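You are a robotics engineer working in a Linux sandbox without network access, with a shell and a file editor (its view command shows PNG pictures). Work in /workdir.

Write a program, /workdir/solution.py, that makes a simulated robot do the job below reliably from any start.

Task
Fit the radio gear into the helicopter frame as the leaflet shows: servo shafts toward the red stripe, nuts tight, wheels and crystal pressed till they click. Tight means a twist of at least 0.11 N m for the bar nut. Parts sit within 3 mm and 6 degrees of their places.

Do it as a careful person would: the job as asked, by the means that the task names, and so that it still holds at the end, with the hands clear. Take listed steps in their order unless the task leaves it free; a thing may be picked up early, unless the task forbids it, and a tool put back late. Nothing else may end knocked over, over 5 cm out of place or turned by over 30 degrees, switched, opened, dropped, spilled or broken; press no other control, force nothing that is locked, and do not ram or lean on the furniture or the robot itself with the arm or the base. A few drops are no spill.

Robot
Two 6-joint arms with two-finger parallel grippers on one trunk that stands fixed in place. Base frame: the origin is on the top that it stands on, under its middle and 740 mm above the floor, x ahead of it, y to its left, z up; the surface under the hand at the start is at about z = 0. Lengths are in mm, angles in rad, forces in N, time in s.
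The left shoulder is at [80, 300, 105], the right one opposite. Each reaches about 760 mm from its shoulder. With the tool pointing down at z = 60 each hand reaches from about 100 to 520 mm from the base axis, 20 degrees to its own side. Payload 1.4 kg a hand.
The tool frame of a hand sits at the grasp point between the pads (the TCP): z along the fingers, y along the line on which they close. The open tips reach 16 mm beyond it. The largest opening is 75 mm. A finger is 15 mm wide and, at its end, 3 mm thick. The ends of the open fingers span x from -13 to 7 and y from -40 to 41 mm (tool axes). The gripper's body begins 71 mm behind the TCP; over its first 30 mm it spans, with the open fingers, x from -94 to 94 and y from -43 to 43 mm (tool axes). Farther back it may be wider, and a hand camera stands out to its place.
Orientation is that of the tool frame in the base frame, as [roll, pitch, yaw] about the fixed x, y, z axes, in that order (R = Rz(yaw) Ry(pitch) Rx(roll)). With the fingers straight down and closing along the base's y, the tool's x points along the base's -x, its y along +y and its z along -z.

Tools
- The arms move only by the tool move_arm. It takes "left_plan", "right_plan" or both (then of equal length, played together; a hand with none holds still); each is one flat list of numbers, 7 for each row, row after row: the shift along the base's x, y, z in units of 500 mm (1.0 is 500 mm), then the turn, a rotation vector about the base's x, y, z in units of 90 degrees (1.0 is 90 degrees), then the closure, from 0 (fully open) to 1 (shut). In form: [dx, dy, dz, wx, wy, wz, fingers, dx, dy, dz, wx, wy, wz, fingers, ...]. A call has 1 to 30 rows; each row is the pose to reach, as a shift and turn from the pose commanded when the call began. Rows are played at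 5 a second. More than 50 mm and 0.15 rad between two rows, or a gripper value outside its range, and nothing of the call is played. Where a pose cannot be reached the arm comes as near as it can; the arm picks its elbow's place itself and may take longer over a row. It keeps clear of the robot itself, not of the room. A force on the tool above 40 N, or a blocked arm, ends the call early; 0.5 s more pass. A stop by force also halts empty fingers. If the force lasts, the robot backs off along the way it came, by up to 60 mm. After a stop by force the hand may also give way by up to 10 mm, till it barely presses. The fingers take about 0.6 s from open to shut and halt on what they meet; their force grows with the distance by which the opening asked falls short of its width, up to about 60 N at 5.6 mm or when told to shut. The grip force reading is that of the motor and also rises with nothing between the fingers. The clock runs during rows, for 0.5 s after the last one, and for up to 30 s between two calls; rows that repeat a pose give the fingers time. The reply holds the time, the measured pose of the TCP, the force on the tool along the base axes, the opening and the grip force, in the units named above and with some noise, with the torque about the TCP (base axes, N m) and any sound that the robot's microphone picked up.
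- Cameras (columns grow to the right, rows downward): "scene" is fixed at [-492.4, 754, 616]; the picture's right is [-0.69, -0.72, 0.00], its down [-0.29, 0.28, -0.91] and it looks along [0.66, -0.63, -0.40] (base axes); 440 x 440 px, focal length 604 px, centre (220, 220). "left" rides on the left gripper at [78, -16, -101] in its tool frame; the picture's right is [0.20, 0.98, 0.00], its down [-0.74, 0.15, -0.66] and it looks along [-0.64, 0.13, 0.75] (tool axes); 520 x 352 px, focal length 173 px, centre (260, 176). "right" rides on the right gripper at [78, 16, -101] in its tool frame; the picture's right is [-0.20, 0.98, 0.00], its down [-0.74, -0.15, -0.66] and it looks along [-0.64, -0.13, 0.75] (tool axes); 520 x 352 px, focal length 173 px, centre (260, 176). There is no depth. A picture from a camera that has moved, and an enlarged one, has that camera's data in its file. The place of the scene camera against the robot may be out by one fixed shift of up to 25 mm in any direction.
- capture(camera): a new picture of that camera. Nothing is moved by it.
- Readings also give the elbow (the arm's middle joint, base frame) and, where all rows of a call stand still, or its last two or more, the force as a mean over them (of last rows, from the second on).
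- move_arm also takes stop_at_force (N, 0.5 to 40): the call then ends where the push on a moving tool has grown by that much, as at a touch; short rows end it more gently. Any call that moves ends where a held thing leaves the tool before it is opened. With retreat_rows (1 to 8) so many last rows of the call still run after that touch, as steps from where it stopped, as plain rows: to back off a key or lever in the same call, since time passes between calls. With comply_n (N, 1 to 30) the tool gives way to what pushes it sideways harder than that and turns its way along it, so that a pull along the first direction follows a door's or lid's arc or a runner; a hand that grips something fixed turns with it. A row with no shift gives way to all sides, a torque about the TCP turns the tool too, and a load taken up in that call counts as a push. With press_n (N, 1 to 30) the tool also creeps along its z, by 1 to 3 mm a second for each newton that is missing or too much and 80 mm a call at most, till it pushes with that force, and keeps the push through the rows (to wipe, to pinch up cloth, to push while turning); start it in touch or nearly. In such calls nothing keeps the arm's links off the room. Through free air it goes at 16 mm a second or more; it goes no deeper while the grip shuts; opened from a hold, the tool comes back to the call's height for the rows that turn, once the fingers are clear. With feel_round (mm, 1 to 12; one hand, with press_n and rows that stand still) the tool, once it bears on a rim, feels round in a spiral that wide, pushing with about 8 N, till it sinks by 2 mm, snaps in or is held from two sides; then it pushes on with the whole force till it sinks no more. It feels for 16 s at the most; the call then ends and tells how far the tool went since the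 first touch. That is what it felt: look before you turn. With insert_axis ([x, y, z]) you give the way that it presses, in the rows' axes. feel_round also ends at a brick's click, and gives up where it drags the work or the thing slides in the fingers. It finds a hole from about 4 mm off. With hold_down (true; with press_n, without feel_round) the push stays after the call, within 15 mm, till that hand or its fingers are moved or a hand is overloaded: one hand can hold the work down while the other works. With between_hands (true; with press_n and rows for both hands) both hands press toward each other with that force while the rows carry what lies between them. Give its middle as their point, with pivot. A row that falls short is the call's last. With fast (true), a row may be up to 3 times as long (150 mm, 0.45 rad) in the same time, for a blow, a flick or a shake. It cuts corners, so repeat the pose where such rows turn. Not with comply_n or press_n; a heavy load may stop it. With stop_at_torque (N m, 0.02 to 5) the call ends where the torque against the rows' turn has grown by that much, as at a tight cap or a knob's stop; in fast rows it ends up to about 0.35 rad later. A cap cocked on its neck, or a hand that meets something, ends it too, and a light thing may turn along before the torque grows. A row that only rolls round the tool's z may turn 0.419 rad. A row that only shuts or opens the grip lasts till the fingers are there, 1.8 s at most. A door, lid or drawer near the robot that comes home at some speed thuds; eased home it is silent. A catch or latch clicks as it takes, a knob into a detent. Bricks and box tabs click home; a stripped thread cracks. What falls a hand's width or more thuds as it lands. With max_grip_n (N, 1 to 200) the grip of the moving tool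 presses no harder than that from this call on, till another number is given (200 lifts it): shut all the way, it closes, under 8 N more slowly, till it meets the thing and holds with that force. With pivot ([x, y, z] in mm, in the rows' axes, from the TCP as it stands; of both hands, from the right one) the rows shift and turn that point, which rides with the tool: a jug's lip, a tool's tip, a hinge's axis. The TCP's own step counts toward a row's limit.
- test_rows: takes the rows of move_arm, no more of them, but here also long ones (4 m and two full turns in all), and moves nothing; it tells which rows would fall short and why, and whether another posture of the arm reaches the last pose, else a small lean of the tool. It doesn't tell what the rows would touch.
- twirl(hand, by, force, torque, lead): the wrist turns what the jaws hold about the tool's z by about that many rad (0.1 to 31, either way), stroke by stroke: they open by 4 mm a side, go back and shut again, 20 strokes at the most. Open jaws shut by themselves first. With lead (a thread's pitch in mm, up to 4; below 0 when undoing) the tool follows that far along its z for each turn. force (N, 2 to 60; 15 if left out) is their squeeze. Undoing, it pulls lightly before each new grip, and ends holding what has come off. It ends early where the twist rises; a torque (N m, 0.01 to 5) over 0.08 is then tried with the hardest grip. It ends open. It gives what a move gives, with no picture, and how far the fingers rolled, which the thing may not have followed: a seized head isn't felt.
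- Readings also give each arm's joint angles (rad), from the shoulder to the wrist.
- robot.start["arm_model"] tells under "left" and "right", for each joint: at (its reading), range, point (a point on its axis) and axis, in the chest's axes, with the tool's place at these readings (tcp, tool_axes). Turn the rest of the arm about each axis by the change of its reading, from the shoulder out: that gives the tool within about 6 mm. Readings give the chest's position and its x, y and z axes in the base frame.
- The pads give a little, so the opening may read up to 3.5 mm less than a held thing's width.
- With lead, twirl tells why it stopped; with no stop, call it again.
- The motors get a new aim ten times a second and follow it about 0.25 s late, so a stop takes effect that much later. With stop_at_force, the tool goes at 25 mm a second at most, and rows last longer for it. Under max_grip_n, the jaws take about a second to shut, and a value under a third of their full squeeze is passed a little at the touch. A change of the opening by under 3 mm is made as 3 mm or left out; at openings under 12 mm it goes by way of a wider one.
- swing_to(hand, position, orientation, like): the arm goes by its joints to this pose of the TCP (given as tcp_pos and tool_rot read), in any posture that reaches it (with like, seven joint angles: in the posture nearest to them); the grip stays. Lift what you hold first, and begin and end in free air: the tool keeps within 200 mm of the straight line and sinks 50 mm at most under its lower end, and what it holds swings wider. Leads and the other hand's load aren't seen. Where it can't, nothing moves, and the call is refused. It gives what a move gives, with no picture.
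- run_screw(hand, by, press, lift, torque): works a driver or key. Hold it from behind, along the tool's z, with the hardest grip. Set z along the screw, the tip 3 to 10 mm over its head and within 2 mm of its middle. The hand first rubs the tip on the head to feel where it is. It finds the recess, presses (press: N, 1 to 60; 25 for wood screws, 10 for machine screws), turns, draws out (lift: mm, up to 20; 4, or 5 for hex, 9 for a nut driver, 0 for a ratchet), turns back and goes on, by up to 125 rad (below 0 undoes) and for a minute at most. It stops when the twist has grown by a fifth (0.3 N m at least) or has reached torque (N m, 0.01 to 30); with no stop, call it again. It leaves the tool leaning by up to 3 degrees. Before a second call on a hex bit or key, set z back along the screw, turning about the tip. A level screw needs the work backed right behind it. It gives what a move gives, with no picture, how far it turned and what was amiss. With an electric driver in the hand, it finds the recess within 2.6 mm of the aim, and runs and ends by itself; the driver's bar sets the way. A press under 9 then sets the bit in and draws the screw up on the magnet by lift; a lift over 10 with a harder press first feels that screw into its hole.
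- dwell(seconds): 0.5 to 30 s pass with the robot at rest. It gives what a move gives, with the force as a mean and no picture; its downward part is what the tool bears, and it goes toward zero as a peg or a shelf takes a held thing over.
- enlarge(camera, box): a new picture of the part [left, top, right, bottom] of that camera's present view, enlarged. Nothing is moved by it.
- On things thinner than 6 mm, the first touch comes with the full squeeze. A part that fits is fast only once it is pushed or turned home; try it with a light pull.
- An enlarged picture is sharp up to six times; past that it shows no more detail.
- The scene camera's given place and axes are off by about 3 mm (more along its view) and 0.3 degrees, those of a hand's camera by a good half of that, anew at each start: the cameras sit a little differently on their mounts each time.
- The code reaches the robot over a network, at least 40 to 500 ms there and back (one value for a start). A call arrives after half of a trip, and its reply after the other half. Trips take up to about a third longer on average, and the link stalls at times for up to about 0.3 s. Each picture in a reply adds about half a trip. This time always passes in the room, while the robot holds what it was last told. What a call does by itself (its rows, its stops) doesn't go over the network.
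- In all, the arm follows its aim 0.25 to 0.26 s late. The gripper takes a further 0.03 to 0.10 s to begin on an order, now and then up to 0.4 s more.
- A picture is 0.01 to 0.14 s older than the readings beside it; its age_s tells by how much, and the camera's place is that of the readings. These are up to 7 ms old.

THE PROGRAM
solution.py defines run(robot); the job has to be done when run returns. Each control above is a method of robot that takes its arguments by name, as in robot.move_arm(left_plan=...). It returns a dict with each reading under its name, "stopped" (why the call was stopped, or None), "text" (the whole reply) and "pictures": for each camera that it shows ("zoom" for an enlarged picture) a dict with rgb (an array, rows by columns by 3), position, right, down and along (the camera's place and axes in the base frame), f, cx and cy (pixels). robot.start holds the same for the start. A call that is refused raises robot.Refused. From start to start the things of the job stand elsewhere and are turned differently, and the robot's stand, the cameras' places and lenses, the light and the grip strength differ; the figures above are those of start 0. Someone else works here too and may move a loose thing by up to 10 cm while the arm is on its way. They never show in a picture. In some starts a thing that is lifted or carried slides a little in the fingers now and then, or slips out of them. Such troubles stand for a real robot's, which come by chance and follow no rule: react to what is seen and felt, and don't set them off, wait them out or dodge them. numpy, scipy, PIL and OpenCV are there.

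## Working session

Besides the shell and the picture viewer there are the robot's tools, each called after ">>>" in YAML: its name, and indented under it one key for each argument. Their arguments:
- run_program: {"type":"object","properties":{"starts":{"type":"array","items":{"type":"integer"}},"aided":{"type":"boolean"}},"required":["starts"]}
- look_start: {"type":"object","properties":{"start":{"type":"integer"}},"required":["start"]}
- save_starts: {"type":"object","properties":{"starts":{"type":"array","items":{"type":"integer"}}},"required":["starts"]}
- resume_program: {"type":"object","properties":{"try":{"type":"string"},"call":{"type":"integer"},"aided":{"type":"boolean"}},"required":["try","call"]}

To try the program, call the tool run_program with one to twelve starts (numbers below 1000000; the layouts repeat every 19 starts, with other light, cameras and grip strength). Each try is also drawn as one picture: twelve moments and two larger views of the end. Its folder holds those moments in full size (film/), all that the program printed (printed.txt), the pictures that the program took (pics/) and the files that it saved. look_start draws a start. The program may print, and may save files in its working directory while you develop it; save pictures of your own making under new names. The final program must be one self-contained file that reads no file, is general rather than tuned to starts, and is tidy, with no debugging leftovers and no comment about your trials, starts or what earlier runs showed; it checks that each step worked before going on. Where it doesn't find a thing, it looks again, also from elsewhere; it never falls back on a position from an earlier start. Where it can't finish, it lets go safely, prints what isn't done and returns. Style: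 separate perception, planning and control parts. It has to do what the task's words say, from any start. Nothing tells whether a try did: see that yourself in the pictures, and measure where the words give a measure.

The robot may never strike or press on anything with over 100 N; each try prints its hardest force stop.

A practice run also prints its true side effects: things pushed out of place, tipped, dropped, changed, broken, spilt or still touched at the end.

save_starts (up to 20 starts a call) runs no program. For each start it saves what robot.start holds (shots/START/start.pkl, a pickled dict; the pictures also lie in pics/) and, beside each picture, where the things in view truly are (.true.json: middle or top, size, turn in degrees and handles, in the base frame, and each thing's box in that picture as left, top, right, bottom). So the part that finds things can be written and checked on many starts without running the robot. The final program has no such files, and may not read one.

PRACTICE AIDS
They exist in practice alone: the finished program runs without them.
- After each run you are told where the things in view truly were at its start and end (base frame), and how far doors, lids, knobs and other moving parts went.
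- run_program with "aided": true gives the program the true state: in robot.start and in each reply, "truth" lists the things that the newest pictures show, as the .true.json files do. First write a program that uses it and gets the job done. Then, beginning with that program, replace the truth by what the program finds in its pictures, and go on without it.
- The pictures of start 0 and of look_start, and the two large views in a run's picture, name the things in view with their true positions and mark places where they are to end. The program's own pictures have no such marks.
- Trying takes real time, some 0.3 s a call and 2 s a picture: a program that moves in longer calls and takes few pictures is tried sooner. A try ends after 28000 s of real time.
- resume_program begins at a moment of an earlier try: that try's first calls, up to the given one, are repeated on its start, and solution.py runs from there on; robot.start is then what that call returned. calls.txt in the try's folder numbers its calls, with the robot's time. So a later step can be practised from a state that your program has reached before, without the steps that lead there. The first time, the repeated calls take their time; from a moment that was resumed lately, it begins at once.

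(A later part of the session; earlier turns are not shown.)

```bash
cd /workdir; cat src/f_find.py src/g_scene.py src/h_plan.py
```

```text
# ======================================================================================
# Perception: finding things
# ======================================================================================

RANDOM = np.random.default_rng(1)
BENCH_PITCH = 2.5
BENCH = np.stack([*np.mgrid[-490:135:BENCH_PITCH, -410:350:BENCH_PITCH], np.zeros((250, 304))], -1)


class Evidence:
    """What a view shows beyond the bodies that are known to be in it."""
    COARSE = 4

    def __init__(self, view, bodies):
        self.view, self.bodies = view, [*bodies, *view.blockers]
        pixels = np.mgrid[1.5:view.size[0]:self.COARSE, 1.5:view.size[1]:self.COARSE].T
        hits = cast(self.bodies, view.eye, view.eye + view.rays(pixels.reshape(-1, 2)))
        self.depth, material, self.which = (hit.reshape(pixels.shape[:2]) for hit in hits)
        self.suits = colour_table()[:, view.binned]
        self.known = np.zeros(view.binned.shape, np.float32)
        for index in np.unique(material[material >= 0]):
            np.maximum(self.known, self.suits[index] * self.spread(material == index), out=self.known)
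        self.hidden = self.spread(self.which >= len(bodies))

    def spread(self, mask):
        grown = cv2.dilate(mask.astype(np.uint8), np.ones((3, 3), np.uint8))
        return cv2.resize(grown, self.view.size, interpolation=cv2.INTER_NEAREST)

    def spots(self, kind, ground):
        """Places, with strengths, where a patch of a part's colours and size is unexplained."""
        new = self.suits[[MATERIAL[name] for name in kind.colours]].max(0) - self.known - self.hidden
        points = BENCH + (ground.under(BENCH) + np.ptp(kind.shape.corners, 0).min() * 0.7)[..., None] * Z
        heat = cv2.remap(np.maximum(new, 0), self.view.project(points)[0].astype(np.float32), None, cv2.INTER_LINEAR)
        width = kind.patch / BENCH_PITCH
        heat = cv2.GaussianBlur(heat, (0, 0), 0.25 * width) - cv2.GaussianBlur(heat, (0, 0), 0.9 * width)
        peaks = (heat > 0.26) & (heat == cv2.dilate(heat, np.ones((2 * round(0.7 * width) + 1,) * 2)))
        return list(zip(heat[peaks], points[peaks]))

    def explains(self, points):
        """Whether the view sees past each point onto something that is known."""
        clear = cv2.erode(cv2.blur(self.known, (5, 5)), np.ones((3, 3))) * (1 - self.hidden)
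        pixels, depth = self.view.project(points)
        pixels = pixels.astype(np.float32)
        return (cv2.remap(clear, pixels, None, cv2.INTER_NEAREST) > 0.45) & (
            depth < cv2.remap(self.depth, pixels / self.COARSE, None, cv2.INTER_NEAREST))

    def lookup(self, points, materials):
        """How well each point's colour suits its material and the backdrop, and if it shows."""
        pixels, depth = self.view.project(points)
        u, v = (np.clip(pixels[..., k] + 0.5, 0, self.view.size[k] - 1).astype(np.intp) for k in (0, 1))
        shows = (np.abs(u - pixels[..., 0]) + np.abs(v - pixels[..., 1]) <= 1) & (
            depth < self.depth[v // self.COARSE, u // self.COARSE] + 5)
        return self.suits[materials, v, u], self.known[v, u], shows

    def gain(self, shape, poses):
        """The area (mm^2) that the shape would explain at each pose, less that it would spoil."""
        points, normals, materials = shape.skin
        sight = unit(carry(inverse(poses), self.view.eye) - shape.middle)
        suits, known, shows = self.lookup(carry(poses, points), materials)
        return (np.maximum(sight @ normals.T, 0) * (suits - 0.8 * known - 0.2) * shows).sum(-1)

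    def agreement(self, body):
        """How well the colours agree with a body (0 to 1), the share of it that shows, and its gain."""
        view = self.view
        pixels = view.project(carry(body.pose, body.shape.corners))[0]
        (left, top), (right, bottom) = pixels.min(0), pixels.max(0)
        rays = view.rays(np.mgrid[left:right:64j, top:bottom:64j].reshape(2, -1).T)
        depth, material, _ = cast([body], view.eye, view.eye + rays)
        on = material >= 0
        suits, known, shows = self.lookup(view.eye + rays[on] * depth[on, None], material[on])
        area = (right - left) * (bottom - top) * (depth[on] / view.f / 63) ** 2
        gain = (suits - 0.8 * known - 0.2) * shows @ area
        return suits @ shows / (shows.sum() + 1e-9), shows.sum() / (len(shows) + 1e-9), gain

    def lacks(self, part):
        """Whether the part's place is well in view and the part is not there."""
        if not in_plain_view(self.view.camera, part.middle[None])[0]:
            return False
        agreement, shown, _ = self.agreement(part)
        return shown > 0.7 and agreement < 0.25


def climb(poses, score, vary, rounds=7):
    """Improve many guesses side by side, dropping the worse half each round."""
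    values, budget = score(poses), len(poses)
    for step in range(rounds):
        keep = np.argsort(-values)[:max(len(poses) // 2, 8)]
        poses, values = poses[keep], values[keep]
        trials = vary(np.repeat(poses, budget // len(poses), 0), 0.72 ** step)
        results = score(trials).reshape(len(poses), -1)
        best = trials.reshape(len(poses), -1, 4, 4)[np.arange(len(poses)), results.argmax(1)]
        better = results.max(1) > values
        poses[better], values[better] = best[better], results.max(1)[better]
    order = np.argsort(-values)
    return poses[order], values[order]


def jiggled(poses, pivot, shift, twist):
    """Poses moved at random, turning about a point of theirs."""
    steps = RANDOM.normal(size=(len(poses), 6)) * np.r_[shift, twist] * RANDOM.uniform(0.3, 1.3, (len(poses), 1))
    return nudged(poses @ pose(pivot), steps) @ pose(-pivot)


def upright(up):
    """A rotation that makes a direction point up."""
    return turn(np.pi * X) if up[2] < -0.999 else swing(up, Z)


def fit_part(shape, guess, view, others, prior, slack, pivot=None):
    """Fit a part's edges; a wheel is also turned till its dots lie on the dark spots."""
    fit = fit_edges(shape, guess, [view], others, prior, slack, pivot=pivot)
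    if shape is not WHEEL:
        return fit
    turns = pose(rotation=turn(np.arange(-15, 15, 2)[:, None] * DEG * Z))
    light = view.sample(view.project(carry(fit.pose @ turns, WHEEL_DOTS))[0], 1).sum((1, 2))
    best = turns[light.argmin()]
    return fit_edges(shape, fit.pose @ best, [view], others, prior, 0.5, guess @ best, pivot)


@dataclass
class Sighting:
    """A part's pose as the views give it, and how well its edges and colours agree."""
    pose: np.ndarray
    support: float
    agreement: float
    shown: float
    merit: float

    @property
    def sure(self):
        return self.shown > 0.5 and min(self.support, self.agreement) > 0.5 and self.support + self.agreement > 1.25


class Finder:
    """Finds the pose of a loose part in a few views, with the other bodies known."""

    def __init__(self, views, bodies, relief):
        self.views, self.bodies, self.relief = views, bodies, relief
        self.evidence = [Evidence(view, bodies) for view in views]

    def gain(self, shape, poses):
        return sum(evidence.gain(shape, poses) for evidence in self.evidence) / len(self.evidence)

    def guesses(self, kind, near, rest):
        """Likely poses near a point, with their gains: with a direction up or, for None, leaning anyhow."""
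        shape, leaning = kind.shape, rest is None
        if leaning:
            turns = Rotation.random(800, RANDOM).as_matrix()
        else:
            turns = turn(np.linspace(0, 2 * np.pi, 120)[:, None] * Z) @ upright(rest)
        shift = min(0.2 * shape.radius, 6) * (X + Y)
        twist = min(0.4, 12 / shape.radius) * (Z + leaning * (X + Y))

        def score(poses):
            return self.gain(shape, poses) / shape.area - 0.03 * self.relief.wobble(shape, poses)

        def vary(poses, scale):
            slid = poses @ pose(RANDOM.normal(0, 0.1 * scale, (len(poses), 3)) * (shape.high - shape.low))
            return self.relief.settle(shape, jiggled(slid, shape.middle, shift * scale, twist * scale))

        along = RANDOM.normal(0, 0.15, (len(turns), 3)) * (shape.high - shape.low)
        distinct = []
        for guess, value in zip(*climb(vary(pose(near, turns) @ pose(along - shape.middle), 0.4), score, vary)):
            if all(kind.difference(guess, known) > 0.4 * shape.radius for known, _ in distinct):
                distinct.append((guess, value))
        return distinct[:4 if leaning else 2]

    def glimpse(self, kind, near):
        """Roughly where a part's middle would be near a point; None if it would explain little."""
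        guess, gain = max((self.guesses(kind, near, rest)[0] for rest in kind.rests[:2]), key=lambda g: g[1])
        return carry(guess, kind.shape.middle) if gain > 0.04 else None

    def fit(self, kind, guess, leaning, slack=2.0):
        """Fit a guess to each view on its own, since the views disagree a little, and merge the fits."""
        shape, middle = kind.shape, pose(kind.shape.middle)
        prior = stiffness([5, 5, 1.5], 0.15) if leaning else stiffness([5, 5, 0.3], [0.003, 0.003, 0.15])
        weight, pull, marks = prior.copy(), np.zeros(6), []
        for view, evidence in zip(self.views, self.evidence):
            fit = fit_part(shape, guess, view, self.bodies, prior, slack)
            agreement, shown, gain = evidence.agreement(Body(shape, fit.pose))
            edges = (fit.support - 0.45) * fit.count * shape.spacing / (6 * shape.radius)
            marks.append((shown + 1e-6, fit.support, agreement, edges + gain / shape.area))
            certainty = loosened(fit.information, 0.5, 0.01)
            weight += certainty
            pull += certainty @ step_between(guess @ middle, kind.nearest(fit.pose, guess) @ middle)
        merged = nudged(guess @ middle, np.linalg.solve(weight, pull)) @ inverse(middle)
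        shown, support, agreement, merit = np.transpose(marks)
        likely = 0.1 * merged[2, 2] - 0.15 * leaning - 0.03 * self.relief.wobble(shape, merged)
        return Sighting(merged, np.average(support, weights=shown), np.average(agreement, weights=shown),
                        shown.max(), merit.mean() + likely)

    def locate(self, kind, near, expected=None):
        """The best sighting of a part near a point, or None."""
        shape = kind.shape
        around = near + RANDOM.uniform(-1, 1, (80, 3)) * (shape.radius + 3)
        uneven = np.ptp(self.relief.under(around)) > 2
        found = [] if expected is None else [self.fit(kind, expected, expected[2, 2] < 0.999, 3)]
        for leaning in (False, True):
            if leaning and any(s.sure and (s.support > 0.9 or not uneven) for s in found):
                break
            guesses = [g for rest in ([None] if leaning else kind.rests) for g in self.guesses(kind, near, rest)]
            enough = max(max(value for _, value in guesses) - 0.25, 0.05)
            fits = [self.fit(kind, guess, leaning) for guess, value in guesses if value > enough]
            if fits:
                best = max(fits, key=lambda s: s.merit)
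                fits += [self.fit(kind, flipped, leaning) for flipped in self.flips(kind, best.pose, leaning)]
            found += fits
        return max(found, key=lambda s: s.merit, default=None)

    def flips(self, kind, frame, leaning):
        """Poses with much the same outline, which only details tell apart."""
        middle, flips = pose(kind.shape.middle), [frame]
        quarters = [np.pi / 2 * Z] if kind.shape is GYRO else []
        for vector in [np.pi * X, np.pi * Y, np.pi * Z] + quarters:
            flip = frame @ middle @ pose(rotation=turn(vector)) @ inverse(middle)
            rests = leaning or ((flip @ kind.twins)[:, 2, :3] @ np.transpose(kind.rests)).max() > 0.999
            if rests and all(kind.difference(flip, known) > 1 for known in flips):
                flips.append(flip)
        return flips[1:]


def mat_colour_in(rgb):
    """The colour of the mat: the bluest of the bright, nearly grey areas."""
    features = colour_features(cv2.GaussianBlur(rgb, (0, 0), 2)[::3, ::3]).reshape(-1, 3)
    bright = features[features[:, 0] > np.percentile(features[:, 0], 90) - 0.5]
    grey = bright[norm(bright[:, 1:]) <= max(0.18, np.percentile(norm(bright[:, 1:]), 5))]
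    warmth = grey[:, 1:].sum(1)
    return np.median(grey[warmth <= np.percentile(warmth, 8) + 0.015], 0)


def fit_frame(views, start, others, slack, prior):
    """Fit the helicopter frame's edges, from a guess of where it appears to be."""
    return fit_edges(FRAME, start, views, [Body(GROUND, shifted(start, -8 * Z)), *others], prior, slack)


def find_frame(views, guesses, shift, twist):
    """The best fit of the frame that is reached from these guesses of its pose."""
    evidence = [Evidence(view, []) for view in views]
    for seen in evidence:
        seen.known = np.maximum(seen.suits[MATERIAL["mat"]], seen.suits[MATERIAL["wood"]] / 2)
        seen.suits[MATERIAL["red"]] *= 4
    poses, _ = climb(guesses, lambda poses: sum(seen.gain(FRAME, poses) for seen in evidence),
                     lambda poses, scale: jiggled(poses, FRAME.middle, shift * scale, twist * scale), 9)
    best = None
    for guess in [*poses[:4], *jiggled(poses, FRAME.middle, [4] * 3, [0.02] * 3)]:
        fit = fit_frame(views, guess, [], 5, stiffness(8, 0.04))
        if best is None or fit.support > best.support:
            best = fit_frame(views, fit.pose, [], 2, stiffness(8, 0.04))
        if best.support > 0.8:
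            break
    return best


class Scene:
    """What is known of the bench: the fixtures, the parts, and how high anything else may be."""
    LEVELS = np.array([5, 14, 25, 40, 55, 70, 90, 110, 130])
    PITCH = 5

    def __init__(self, robot_bodies):
        self.parts = []
        self.fixtures = [Body(shape, np.eye(4)) for shape in (FRAME, GROUND, HOLDER, LEAFLET)]
        self.ground = Relief(self.fixtures + robot_bodies)
        cells = np.stack(np.mgrid[:Relief.SIZE[0]:self.PITCH, :Relief.SIZE[1]:self.PITCH], -1)
        self.grid = np.dstack([cells + Relief.CORNER + self.PITCH // 2, np.zeros(cells.shape[:2])])
        self.unseen = np.where(self.ground.under(self.grid) > 0, 0, self.LEVELS[-1]).astype(np.float32)

    def others(self, part=None):
        return [known for known in self.parts if known is not part]

    def bodies(self, without=None):
        return self.fixtures + self.others(without)

    def relief(self, without=None):
        return Relief(self.others(without), self.ground)

    def finder(self, views, without=None):
        return Finder(views, self.bodies(without), self.relief(without))

    def of_kind(self, kind):
        return [part for part in self.parts if part.kind is kind]

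    def missing(self):
        return [kind for kind in KINDS.values() if len(self.of_kind(kind)) < kind.count]

    def carve(self, evidence):
        """Lower the height of the unknown wherever a view sees through it."""
        for level in self.LEVELS[:-1]:
            clear = evidence.explains(self.grid + level * Z) & (self.unseen > level)
            self.unseen[clear] = level if level > self.LEVELS[0] else 0

    def clutter(self):
        """Heights of things that are neither fixtures nor parts, on the grid of a relief."""
        solid = cv2.morphologyEx(self.unseen, cv2.MORPH_OPEN, np.ones((5, 5)))
        return cv2.resize(solid, Relief.SIZE[::-1], interpolation=cv2.INTER_NEAREST)


# ======================================================================================
# Planning: room for the hand, paths and viewpoints
# ======================================================================================

@lru_cache(32)
def finger_points(opening):
    """Points over the two fingers, closest together at the tips."""
    points = []
    for z in (16, 12, 7, 1, -6, -14, -24, -35, -46, -56):
        front, rear, inner, back = (np.interp(-z, -FINGER[:, 0], FINGER[:, k]) for k in (1, 2, 3, 4))
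        for share in np.linspace(0, 1, 4 if z > 0 else 6):
            x = front + 1 + share * (rear - front - 1)
            points += [(x, inner, z), (x, back + share * (inner + 3 - back), z)]
    points = np.array(points) + opening / 2 * Y
    return np.vstack([points, points * [1, -1, 1]])


BODY_POINTS = np.vstack([HAND_BODY.corners, HAND_BODY.skin[0][:150]])


def strain(joints):
    """A cost for postures near the joints' limits or the arm's full stretch; infinite beyond."""
    room = np.minimum(joints - JOINT_LOW, JOINT_HIGH - joints)
    cost = (np.maximum(1 - room / 0.25, 0) ** 2).sum(-1)
    return np.where(room.min(-1) > 0.06, cost, np.inf)


class Space:
    """The room that a hand has among the things on the bench."""

    def __init__(self, relief, clutter, other_hand):
        self.relief, self.other_hand = relief, other_hand
        self.tight, self.roomy, self.wide = (self.grown(relief.heights, by) for by in (1, 4, 12))
        self.clutter = self.grown(clutter, 4)

    @staticmethod
    def grown(heights, by):
        kernel = cv2.MORPH_ELLIPSE if by < 5 else cv2.MORPH_RECT
        return cv2.dilate(heights, cv2.getStructuringElement(kernel, (2 * by + 1,) * 2))

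    def gaps(self, points, *maps):
        cells = self.relief.cells(points)
        return [(points[..., 2] - heights[cells]).min(-1) for heights in maps]

    def headroom(self, tools, opening, load=()):
        """How far (mm) the hand and its load are above everything, with a wide berth."""
        points = carry(tools, np.vstack([BODY_POINTS, finger_points(round(opening))[::3], *load]))
        apart = norm(points[..., :2] - self.other_hand[:2]).min(-1) > 100
        return np.where(apart, np.minimum(*self.gaps(points, self.wide, self.clutter)), -np.inf)

    def crowding(self, tools, opening):
        """A cost for working this close to things; infinite where the hand would meet one."""
        tight, roomy, soft = self.gaps(carry(tools, finger_points(round(opening))), self.tight, self.roomy, self.clutter)
        body = carry(tools, BODY_POINTS)
        near, wide, brushing = self.gaps(body, self.roomy, self.wide, self.clutter)
        cost = (np.clip(-roomy / 4, 0, 1) + np.clip(1 - wide / 12, 0, 1.5) ** 2
                + np.maximum(-np.minimum(soft, brushing), 0) / 8)
        apart = norm(body[..., :2] - self.other_hand[:2]).min(-1) > 110
        return np.where((tight > -0.3) & (near > 3) & apart, cost, np.inf)


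def plan_path(calibration, space, start, end, opening, load=(), berth=25):
    """Postures from one to another, raised at the shoulder wherever the way is not clear."""
    ends = calibration.tool(np.array([start, end]))
    count = int(max(norm(ends[1, :3, 3] - ends[0, :3, 3]) / 10, np.abs(end - start).max() / 0.06)) + 3
    path = np.linspace(start, end, count)
    shares = np.linspace(0, count - 1, count)
    first, last = np.minimum(space.headroom(ends, opening, load), berth)
    wanted = np.minimum(np.minimum(first + 8 * shares, last + 8 * shares[::-1]), berth) - 1
    lifts = np.arange(0, 0.9, 0.03)
    room = space.headroom(calibration.tool(path[:, None] - lifts[:, None] * SHOULDER_JOINT), opening, load)
    needed = lifts[(room >= np.minimum(wanted, room.max(1))[:, None]).argmax(1)]
    raised = (needed - 0.02 * np.abs(shares[:, None] - shares)).max(1)
    return np.vstack([start, path - raised[:, None] * SHOULDER_JOINT, end])


class Viewpoints:
    """Random reachable postures from which a hand's camera has a target above its fingers."""

    def __init__(self, calibration, targets, distances, elevations, count=1500):
        targets = np.reshape(targets, (-1, 3))
        self.targets = targets[RANDOM.integers(len(targets), size=count)]
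        azimuth, roll = RANDOM.uniform(0, 2 * np.pi, (2, count, 1))
        gaze = turn(azimuth * Z) @ turn((90 + RANDOM.uniform(*elevations, (count, 1))) * DEG * Y) @ turn(roll * Z)
        in_picture = RANDOM.uniform([-0.45, -0.65, 1], [0.45, -0.35, 1], (count, 3))
        eyes = self.targets - gaze[..., 2] * RANDOM.uniform(*distances, (count, 1))
        cameras = pose(eyes, gaze @ swing(in_picture, Z))
        tools = cameras @ inverse(calibration.mount)
        joints = calibration.joints(tools)
        good = strain(joints) < 0.5
        self.targets, self.cameras, self.tools, self.joints = (a[good] for a in (self.targets, cameras, tools, joints))
        self.eyes = self.cameras[:, :3, 3]

    def best(self, cost, space, opening, load=(), bodies=()):
        """The cheapest posture that is clear of things and has a free line of sight, or None."""
        for k in np.argsort(cost):
            if space.headroom(self.tools[k], opening, load) > 25:
                if (cast(bodies, self.eyes[k], self.targets[k] + 6 * COMPASS + 3 * Z)[0] > 0.97).mean() > 0.8:
                    return self.joints[k]
        return None


def in_plain_view(cameras, points):
    """Whether each camera has each point near, below it and clear of its fingers."""
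    local = carry(inverse(cameras), points)
    away = norm(local)
    flat = local[..., :2] / np.maximum(local[..., 2:], 1e-3)
    steep = cameras[..., 2:3, 3] - points[:, 2] > 0.62 * away
    return steep & (away < 430) & (np.abs(flat[..., 0]) < 1.35) & (np.abs(flat[..., 1] + 0.55) < 0.38)
```

```bash
cd /workdir; cat src/h_zgrasp.py src/i_control.py
```

```text
# ======================================================================================
# Planning: grasps and regrasps
# ======================================================================================

# Points of the pad (tool x, z) that may meet the part, with their costs: the middle, or a corner.
PINCHES = (((0, 11), 0.0), ((4, 13), 0.7), ((-4, 13), 0.7))
LEANS = np.arange(48) * 7.5 * DEG
HOVER = 32.0
REGRASP_COST = 2.5


def box_holds(shape):
    """Holds for a box: across each pair of faces, at the middle or near any edge."""
    size, holds = shape.high - shape.low, []
    for axis in np.eye(3):
        points = [shape.middle + way * (size / 2 - 6) for way in BOX_RESTS if not way @ axis]
        holds.append((axis, size @ axis, size @ axis, [(point, 0.005 * size @ axis) for point in points]))
    return holds


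# For each kind: closing axis, width there, width to be cleared, and contact points with costs.
HOLDS = {
    "servo": [(Y, 20, 20, [((0, 0, 30.5), 0), ((0, 0, 33), 0.25), ((0, 0, 22), 0.1)]),
              (X, 40, 50, [((0, 4, 11), 0.3), ((0, -4, 11), 0.3)]),
              (Z, 36, 40, [((-8, 3, 18), 0.6), ((-8, -3, 18), 0.6)])],
    "bar": [(X, 16, 16, [((0, 0, 8), 0), ((0, 0, 11), 0.2)]), (Y, 16, 16, [((0, 0, 12.5), 0.5)])],
    "nut": [(Y, 17.7, 18, [((0, 0, 6), 0), ((0, 0, 8), 0.2)])],
    "wheel": [(Y, 23, 23, [((0, 0, 6), 0), ((0, 0, 7.5), 0.3)])],
    "crystal": [(Y, 12, 12, [((0, 0, 18.5), 0), ((1, 0, 16.5), 0.2), ((-1, 0, 16.5), 0.2)]),
                (X, 6, 6, [((0, 0, 18.5), 0)])],
    "receiver": box_holds(RECEIVER), "gyro": box_holds(GYRO), "battery": box_holds(BATTERY)}


@dataclass(eq=False)
class Grasp:
    """The tool's pose in a part's axes, with the point of contact and the widths there."""
    tool: np.ndarray
    contact: np.ndarray
    width: float
    span: float
    cost: float


@lru_cache
def grasps_of(kind):
    grasps = []
    for axis, width, span, contacts in HOLDS[kind.name]:
        for closing in [axis] if kind.symmetry > 1 and not axis[2] else [axis, -axis]:
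            down = -X if axis[2] else -Z
            axes = turn(LEANS[:, None] * closing) @ np.c_[np.cross(closing, down), closing, down]
            for (contact, cost), ((x, z), extra) in itertools.product(contacts, PINCHES[:3 if width < 25 else 1]):
                for tool in pose(contact, axes) @ pose([-x, 0, -z]):
                    if kind.shape.distances(carry(tool, finger_points(round(width) + 2))).min() > 0.2:
                        grasps.append(Grasp(tool, np.array(contact, float), width, span, cost + extra))
    return np.array(grasps)


def retreat(tool):
    """The way out of a grasp: upward, but never along the line on which the fingers close."""
    closing = tool[..., :3, 1]
    return unit(Z - closing * closing[..., 2:])


def hovering(tool, by=HOVER):
    return shifted(tool, by * retreat(tool))


@dataclass
class Transfer:
    """One carry: the hand, its grasp, the part's pose before and after, and whether that is its seat."""
    hand: str
    grasp: Grasp
    start: np.ndarray
    end: np.ndarray
    final: bool
    cost: float


class TransferPlanner:
    """Finds the next carry that brings a part toward its seat, by way of a regrasp if need be."""
    SPOTS = [(x, y) for x in (-105, -140, -175, -207, -270) for y in range(-260, 261, 20)]

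    def __init__(self, part, calibrations, spaces, shunned=()):
        self.part, self.kind, self.calibrations, self.spaces = part, part.kind, calibrations, spaces
        self.relief = spaces["right"].relief
        self.shunned = shunned

    def costs(self, hand, poses, grasps, lean_weight, checked=True):
        """The cost of each grasp (last axis) with the part at each pose."""
        tools = poses @ np.array([grasp.tool for grasp in grasps]).reshape(-1, 4, 4)
        calibration = self.calibrations[hand]
        lean = angle_between(tools[..., :3, 2], -Z)
        slant = np.abs(tools[..., 2, 1])
        cost = np.where((lean < 62 * DEG) & (slant < 0.55), lean_weight * (lean / 0.5) ** 2 + 6 * slant ** 2, np.inf)
        for by in (0, HOVER):
            fine = np.isfinite(cost)
            if fine.any():
                cost[fine] += strain(calibration.joints(hovering(tools[fine], by)))
        spans = np.array([grasp.span for grasp in grasps])
        for span in set(spans) if checked else ():
            fine = np.isfinite(cost) & (spans == span)
            if fine.any():
                cost[fine] += np.concatenate([self.spaces[hand].crowding(some, span + 8)
                                              for some in np.array_split(tools[fine], fine.sum() // 500 + 1)])
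        return cost

    def plan(self, seat):
        """The best carry, or None."""
        grasps = grasps_of(self.kind)
        own = np.array([grasp.cost for grasp in grasps])
        starts, seats = self.part.pose @ self.kind.twins, seat @ self.kind.twins
        pick = {hand: self.costs(hand, starts[:, None], grasps, 0.2) + own + self.dislike(hand, starts, grasps)
                for hand in HANDS}
        put = {hand: self.costs(hand, seats[:, None], grasps, 1.2) for hand in HANDS}
        options = []
        for hand in HANDS:
            total = pick[hand].min(0) + put[hand].min(0) + own
            k = total.argmin()
            options.append(Transfer(hand, grasps[k], starts[pick[hand][:, k].argmin()],
                                    seats[put[hand][:, k].argmin()], True, total[k]))
        onward = {hand: put[hand].min(0) + 2 * own for hand in HANDS}
        bound = min(c.min() for c in pick.values()) + min(c.min() for c in onward.values()) + REGRASP_COST
        if bound < min(option.cost for option in options):
            options += self.regrasps(grasps, starts, pick, onward)
        best = min(options, key=lambda option: option.cost)
        return best if np.isfinite(best.cost) else None

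    def dislike(self, hand, starts, grasps):
        """A cost for grasps like those that have failed."""
        tools = starts[:, None] @ np.array([grasp.tool for grasp in grasps])
        return sum(1.5 * (np.abs(tools - failed)[..., :3, :3].max((-1, -2)) < 0.2)
                   for failed_hand, failed in self.shunned if failed_hand == hand)

    def free_spots(self):
        """A few places, apart from one another, with the most room round them."""
        spots = np.c_[self.SPOTS, np.zeros(len(self.SPOTS))]
        spots[:, 2] = self.relief.under(spots)
        ring = carry(pose(rotation=turn(np.arange(40)[:, None] * np.pi / 20 * Z)), X)
        radii = np.arange(2, 110, 6)
        rise = self.relief.under(spots[:, None, None] + radii[:, None, None] * ring) - spots[:, 2, None, None]
        blocked = np.where(radii < 0.8 * self.kind.shape.radius, np.abs(rise).max(2), rise.max(2)) > 1
        room = np.where(blocked.any(1), radii[blocked.argmax(1)], radii[-1]) * (spots[:, 2] <= MAT_TOP + 1)
        chosen = []
        for k in np.argsort(-room):
            if room[k] > min(self.kind.shape.radius, 40) + 8 and all(norm(spots[k] - spot) > 70 for spot in chosen):
                chosen.append(spots[k])
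        return chosen[:8]

    def stations(self):
        """Poses in which the part can be set down and taken anew."""
        kind = self.kind
        rests = [Z] if self.part.pose[2, 2] > -0.3 else [Z] + [up for up in (X, Y, -Y) if up[0] or kind.symmetry < 3]
        yaws = np.arange(0, 2 * np.pi / kind.symmetry - 0.01, np.pi / 6)
        return np.array([pose(spot, turn(yaw * Z) @ upright(up)) @ pose(-kind.shape.middle)
                         for spot in self.free_spots() for up in rests for yaw in yaws]).reshape(-1, 4, 4)

    def regrasps(self, grasps, starts, pick, onward):
        """Carries to stations, each costed with what remains to be done from there."""
        shape, twins = self.kind.shape, self.kind.twins
        stations = self.stations()
        if not len(stations):
            return []
        stations = self.relief.settle(shape, stations)
        stations = stations[np.ptp(self.relief.under(carry(stations, shape.skin[0] * 1.1)), 1) < 1]
        remaining = 9.0 - 3 * (stations[:, 2, 2] - self.part.pose[2, 2])
        for hand in HANDS:
            best = np.argsort(onward[hand])[:12]
            again = self.costs(hand, (stations[:, None] @ twins)[:, :, None], grasps[best], 0.2) + onward[hand][best]
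            remaining = np.minimum(remaining, again.min((1, 2)))
        remaining += REGRASP_COST + norm(stations[:, :3, 3] - self.part.middle) / 500
        options = []
        for hand in HANDS:
            usable = np.flatnonzero(np.isfinite(pick[hand].min(0)))
            for k in np.argsort(remaining)[:40] if len(usable) else ():
                if remaining[k] + pick[hand].min() > min([option.cost for option in options], default=np.inf) or len(options) > 16 * (1 + HANDS.index(hand)):
                    break
                releases, tilt_cost = self.releases(stations[k] @ twins[::max(1, len(twins) // 12)], grasps[usable])
                total = self.costs(hand, releases, grasps[usable], 0.2) + tilt_cost + pick[hand].min(0)[usable]
                best = np.unravel_index(total.argmin(), total.shape)
                if np.isfinite(total[best]):
                    start = starts[pick[hand][:, usable[best[-1]]].argmin()]
                    options.append(Transfer(hand, grasps[usable[best[-1]]], start, releases[best], False, total[best] + remaining[k]))
        return options

    def releases(self, poses, grasps):
        """For each tilt, pose and grasp: the part tipped about the closing line, so little that it falls back."""
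        shape = self.kind.shape
        size = np.ptp(carry(poses[0], shape.corners), 0)
        safe = 0.6 * np.arctan2(min(shape.high[:2] - shape.low[:2]), size[2])
        tilts = np.linspace(-1, 1, 5 if self.part.pose[2, 2] < 0.8 else 1) * min(safe, 0.4) * (self.part.pose[2, 2] < 0.8)
        closing = np.array([grasp.tool[:3, 1] for grasp in grasps])
        middle = pose(shape.middle)
        tipped = (poses @ middle)[:, None] @ pose(rotation=turn(tilts[:, None, None, None] * closing)) @ inverse(middle)
        floor = carry(poses[0], shape.corners)[:, 2].min()
        lowest = (tipped[..., 2, :3] @ shape.corners.T).min(-1) + tipped[..., 2, 3]
        return shifted(tipped, (floor - lowest)[..., None] * Z), (tilts[:, None, None] / safe) ** 2


# ======================================================================================
# Control: the soft joints and the cameras
# ======================================================================================

class Setback(Exception):
    """A step did not go as planned."""


RUN_UP = 0.025
LANDING_SCATTER = np.array([1, 1.5, 1.5, 2, 2, 2]) * 1e-3


class Friction:
    """Learns how far each joint comes to rest behind its aim, by the way that it was moving."""
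    MEAN = np.array([[0, 0, 7, 0], [-2, 0, 2, 2.5], [-5, 0, 8, 2], [0, -2, 12, 5], [0, -4, 13, 6], [0, 0, 12, 0]]) * 1e-3
    SPREAD = np.array([3, 1, 3, 1]) * 1e-3
    NOISE = 2e-3

    def __init__(self, hand):
        self.hand = hand
        self.weights = self.MEAN.copy()
        self.doubt = np.tile(np.diag(self.SPREAD ** 2), (6, 1, 1))

    def terms(self, joints, ways):
        torque = weight_torque(self.hand, joints)
        return np.stack([np.ones(6), torque, ways * np.ones(6), ways * np.abs(torque)], 1)

    def lag(self, joints, ways):
        return (self.terms(joints, ways) * self.weights).sum(1)

    def learn(self, joints, ways, lag):
        for j, row in enumerate(self.terms(joints, ways)):
            if ways[j]:
                self.doubt[j] += np.diag(0.1 * self.SPREAD) ** 2
                gain = self.doubt[j] @ row / (row @ self.doubt[j] @ row + self.NOISE ** 2)
                self.weights[j] += gain * np.clip(lag[j] - row @ self.weights[j], -0.008, 0.008)
                self.doubt[j] -= np.outer(gain, row @ self.doubt[j])


def picture_pose(picture):
    axes = np.transpose([picture["right"], picture["down"], picture["along"]])
    return pose(picture["position"], turn(turn_of(axes)))


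class Arm:
    """One arm.  Its aim is what the motors are told; its joints are where it truly is."""

    def __init__(self, robot, hand):
        self.robot, self.hand = robot, hand
        self.reply = robot.dwell(seconds=0.5)
        self.lens = robot.capture(camera=hand)["pictures"][hand]
        self.calibration = Calibration(hand, inverse(self.read_pose) @ picture_pose(self.lens))
        self.friction = Friction(hand)
        self.read = joints_for(hand, self.read_pose)
        self.aim = self.read.copy()
        self.asked_opening = FULL_OPENING
        self.held, self.grip = None, None
        self.mat_colour = PLAIN_MAT

    def reading(self, name):
        return np.asarray(self.reply[f"{self.hand}_{name}"], float)

    @property
    def read_pose(self):
        return pose(self.reading("tcp_pos"), Rotation.from_euler("xyz", self.reading("tool_rot")).as_matrix())

    @property
    def opening(self):
        return float(self.reading("width"))

    @property
    def joints(self):
        return self.read + self.calibration.correction(self.calibration.terms(self.read, self.aim - self.read))

    @property
    def tool(self):
        return self.calibration.tool(self.joints)

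    @property
    def load(self):
        """Points of the held part in the tool's axes, as a list of none or one array."""
        return [carry(self.grip, self.held.shape.skin[0][:50])] if self.held else []

    def bodies(self):
        base = self.calibration.base
        return [Body(body.shape, base @ body.pose) for body in arm_bodies(self.hand, self.joints)]

    def aim_for(self, joints, ways):
        """The aim that brings the joints to rest here when they come moving in these ways."""
        lag = self.friction.lag(joints, ways)
        return joints + lag - self.calibration.correction(self.calibration.terms(joints, lag))

    def note(self, reply):
        self.reply = reply
        self.read = joints_for(self.hand, self.read_pose)

    def play(self, aims, opening=None, **options):
        """Send these aims as rows."""
        openings = np.broadcast_to(self.asked_opening if opening is None else opening, len(aims))
        for first in range(0, len(aims), 30):
            part = np.asarray(aims[first:first + 30])
            steps = step_between(tool_pose(self.hand, self.aim), tool_pose(self.hand, part))
            closure = np.clip(1 - openings[first:first + 30] / FULL_OPENING, 0, 1)
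            rows = np.c_[steps[:, :3] / 500, steps[:, 3:] / (90 * DEG), closure]
            self.note(self.robot.move_arm(**{f"{self.hand}_plan": rows.ravel().tolist()}, **options))
            self.aim, self.asked_opening = part[-1], openings[-1]
            if self.reply["stopped"]:
                self.aim = self.read.copy()
                raise Setback(self.reply["stopped"])

    def anchor(self):
        """Give the motors an aim outright, so that it is known again; for free air only."""
        self.aim = self.read + self.friction.lag(self.read, 0)
        tool = tool_pose(self.hand, self.aim)
        self.note(self.robot.swing_to(hand=self.hand, position=tool[:3, 3].tolist(),
                                      orientation=Rotation.from_matrix(tool[:3, :3]).as_euler("xyz").tolist()))

    def follow(self, path, pace=40.0, opening=None, **options):
        """Run along a path of postures by up to pace mm a row, easing in and out."""
        tools = tool_pose(self.hand, path)
        steps = step_between(tools[:-1], tools[1:])
        length = np.r_[0, np.cumsum(np.maximum(norm(steps[:, :3]) / pace, norm(steps[:, 3:]) / 0.12) + 1e-6)]
        count = int(np.ceil(length[-1] + 1.5))
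        speed = np.minimum(np.minimum(np.arange(1, count + 1) / 2, np.arange(count, 0, -1) / 3), 1)
        marks = np.cumsum(speed) / speed.sum() * length[-1]
        postures = np.transpose([np.interp(marks, length, column) for column in path.T])
        recent = path[-1] - np.vstack([path[0], postures])[-6:][0]
        ways = np.sign(recent) * (np.abs(recent) > 0.012)
        lead = np.linspace(self.aim - path[0], self.aim_for(path[-1], ways) - path[-1], count + 1)[1:]
        self.play(np.vstack([postures + lead, postures[-1] + lead[-1]]), opening, **options)

    def miss(self, goal, point):
        """The step from the tool to a goal, taken at a point that rides with the tool."""
        return step_between(self.tool @ pose(point), goal @ pose(point))

    def fewest_joints(self, goal, point, allowed):
        """The posture for a goal, leaving those joints stuck that are better left alone."""
        exact = self.calibration.joints(goal)
        if not (np.minimum(exact - JOINT_LOW, JOINT_HIGH - exact) > -0.02).all():
            raise Setback("the place is out of reach")
        effect = self.calibration.jacobian(exact, carry(goal, point)) / allowed[:, None]
        options = []
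        for moving in map(np.array, itertools.product((False, True), repeat=6)):
            offset = np.where(moving, 0, self.joints - exact)
            if moving.any():
                offset[moving] = np.linalg.lstsq(effect[:, moving], -effect @ offset, rcond=None)[0]
            scatter = ((effect * LANDING_SCATTER * moving) ** 2).sum()
            options.append((norm(effect @ offset) ** 2 + 0.5 * scatter + 0.03 * moving.sum(), exact + offset))
        return min(options[1:], key=lambda option: option[0])[1]

    def glide(self, target, pace=10.0):
        """Bring the joints exactly to a nearby posture.

        A stuck joint cannot make a small step, so it backs off first and takes a run-up.
        The joints that have far to go set off when those have landed.
        """
        start = self.joints
        change = target - start
        far = np.abs(change) > 0.8 * RUN_UP
        near = ~far & (np.abs(change) > 1e-6)
        rise = jacobian(self.hand, start, tool_pose(self.hand, start)[:3, 3])[2]
        ways = np.where(near & (np.abs(rise) > 25), -np.sign(rise), np.sign(change)) * (far | near)
        end = self.aim_for(target, ways)
        ready = np.where(far, self.aim_for(start, ways / 2), end)
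        rows = []
        if near.any():
            back = np.where(near, self.aim_for(target - ways * RUN_UP, -ways), ready)
            rows += [back] + list(np.linspace(back, ready, 4))
        if far.any():
            step = step_between(*tool_pose(self.hand, [start, target]))
            count = int(max(norm(step[:3]) / pace, norm(step[3:]) / 0.07)) + 3
            setting_off = np.where(far, self.aim_for(start, ways), end)
            rows += list(np.linspace(setting_off, end, count + 1)[1:])
        self.play(rows + [end] * 2, comply_n=30)
        self.friction.learn(self.read, ways, self.aim - self.read)

    def reach(self, goal, allowed, point=TIP, tries=4):
        """Bring the tool to a goal in free air, to within the allowed shift and turn."""
        for _ in range(tries):
            if (np.abs(self.miss(goal, point)) < allowed).all():
                return True
            self.glide(self.fewest_joints(goal, point, allowed))
        return (np.abs(self.miss(goal, point)) < allowed).all()

    def relax(self):
        """Let the motors stop pulling, so that the joints neither creep nor press."""
        self.play([self.aim_for(self.joints, 0)])

    def set_opening(self, opening, **options):
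        self.play([self.aim], opening, **options)

    def picture(self, box=None):
        """A view from the hand's camera: all of it, or a box of it enlarged."""
        if box is None:
            picture = self.robot.capture(camera=self.hand)["pictures"][self.hand]
        else:
            picture = self.robot.enlarge(camera=self.hand, box=[int(v) for v in box])["pictures"]["zoom"]
        self.read = joints_for(self.hand, picture_pose(picture) @ inverse(self.calibration.nominal_mount))
        tool = self.tool
        view = View(picture, tool @ self.calibration.mount, self.mat_colour)
        view.blockers = [Body(hand_shape(round(2 * self.opening) / 2), tool)]
        return view

    def box_round(self, points, least=87):
        """The box of the camera's view that holds these points."""
        lens = View(self.lens, self.tool @ self.calibration.mount, self.mat_colour)
        pixels = np.clip(lens.project(points)[0], 0, lens.size)
        size = np.rint(lens.size * np.clip(((np.ptp(pixels, 0) + 4) / lens.size).max(), least / lens.size[0], 1))
        corner = np.clip(np.rint((pixels.min(0) + pixels.max(0) - size) / 2), 0, lens.size - size)
        return [*corner, *(corner + size)]
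```

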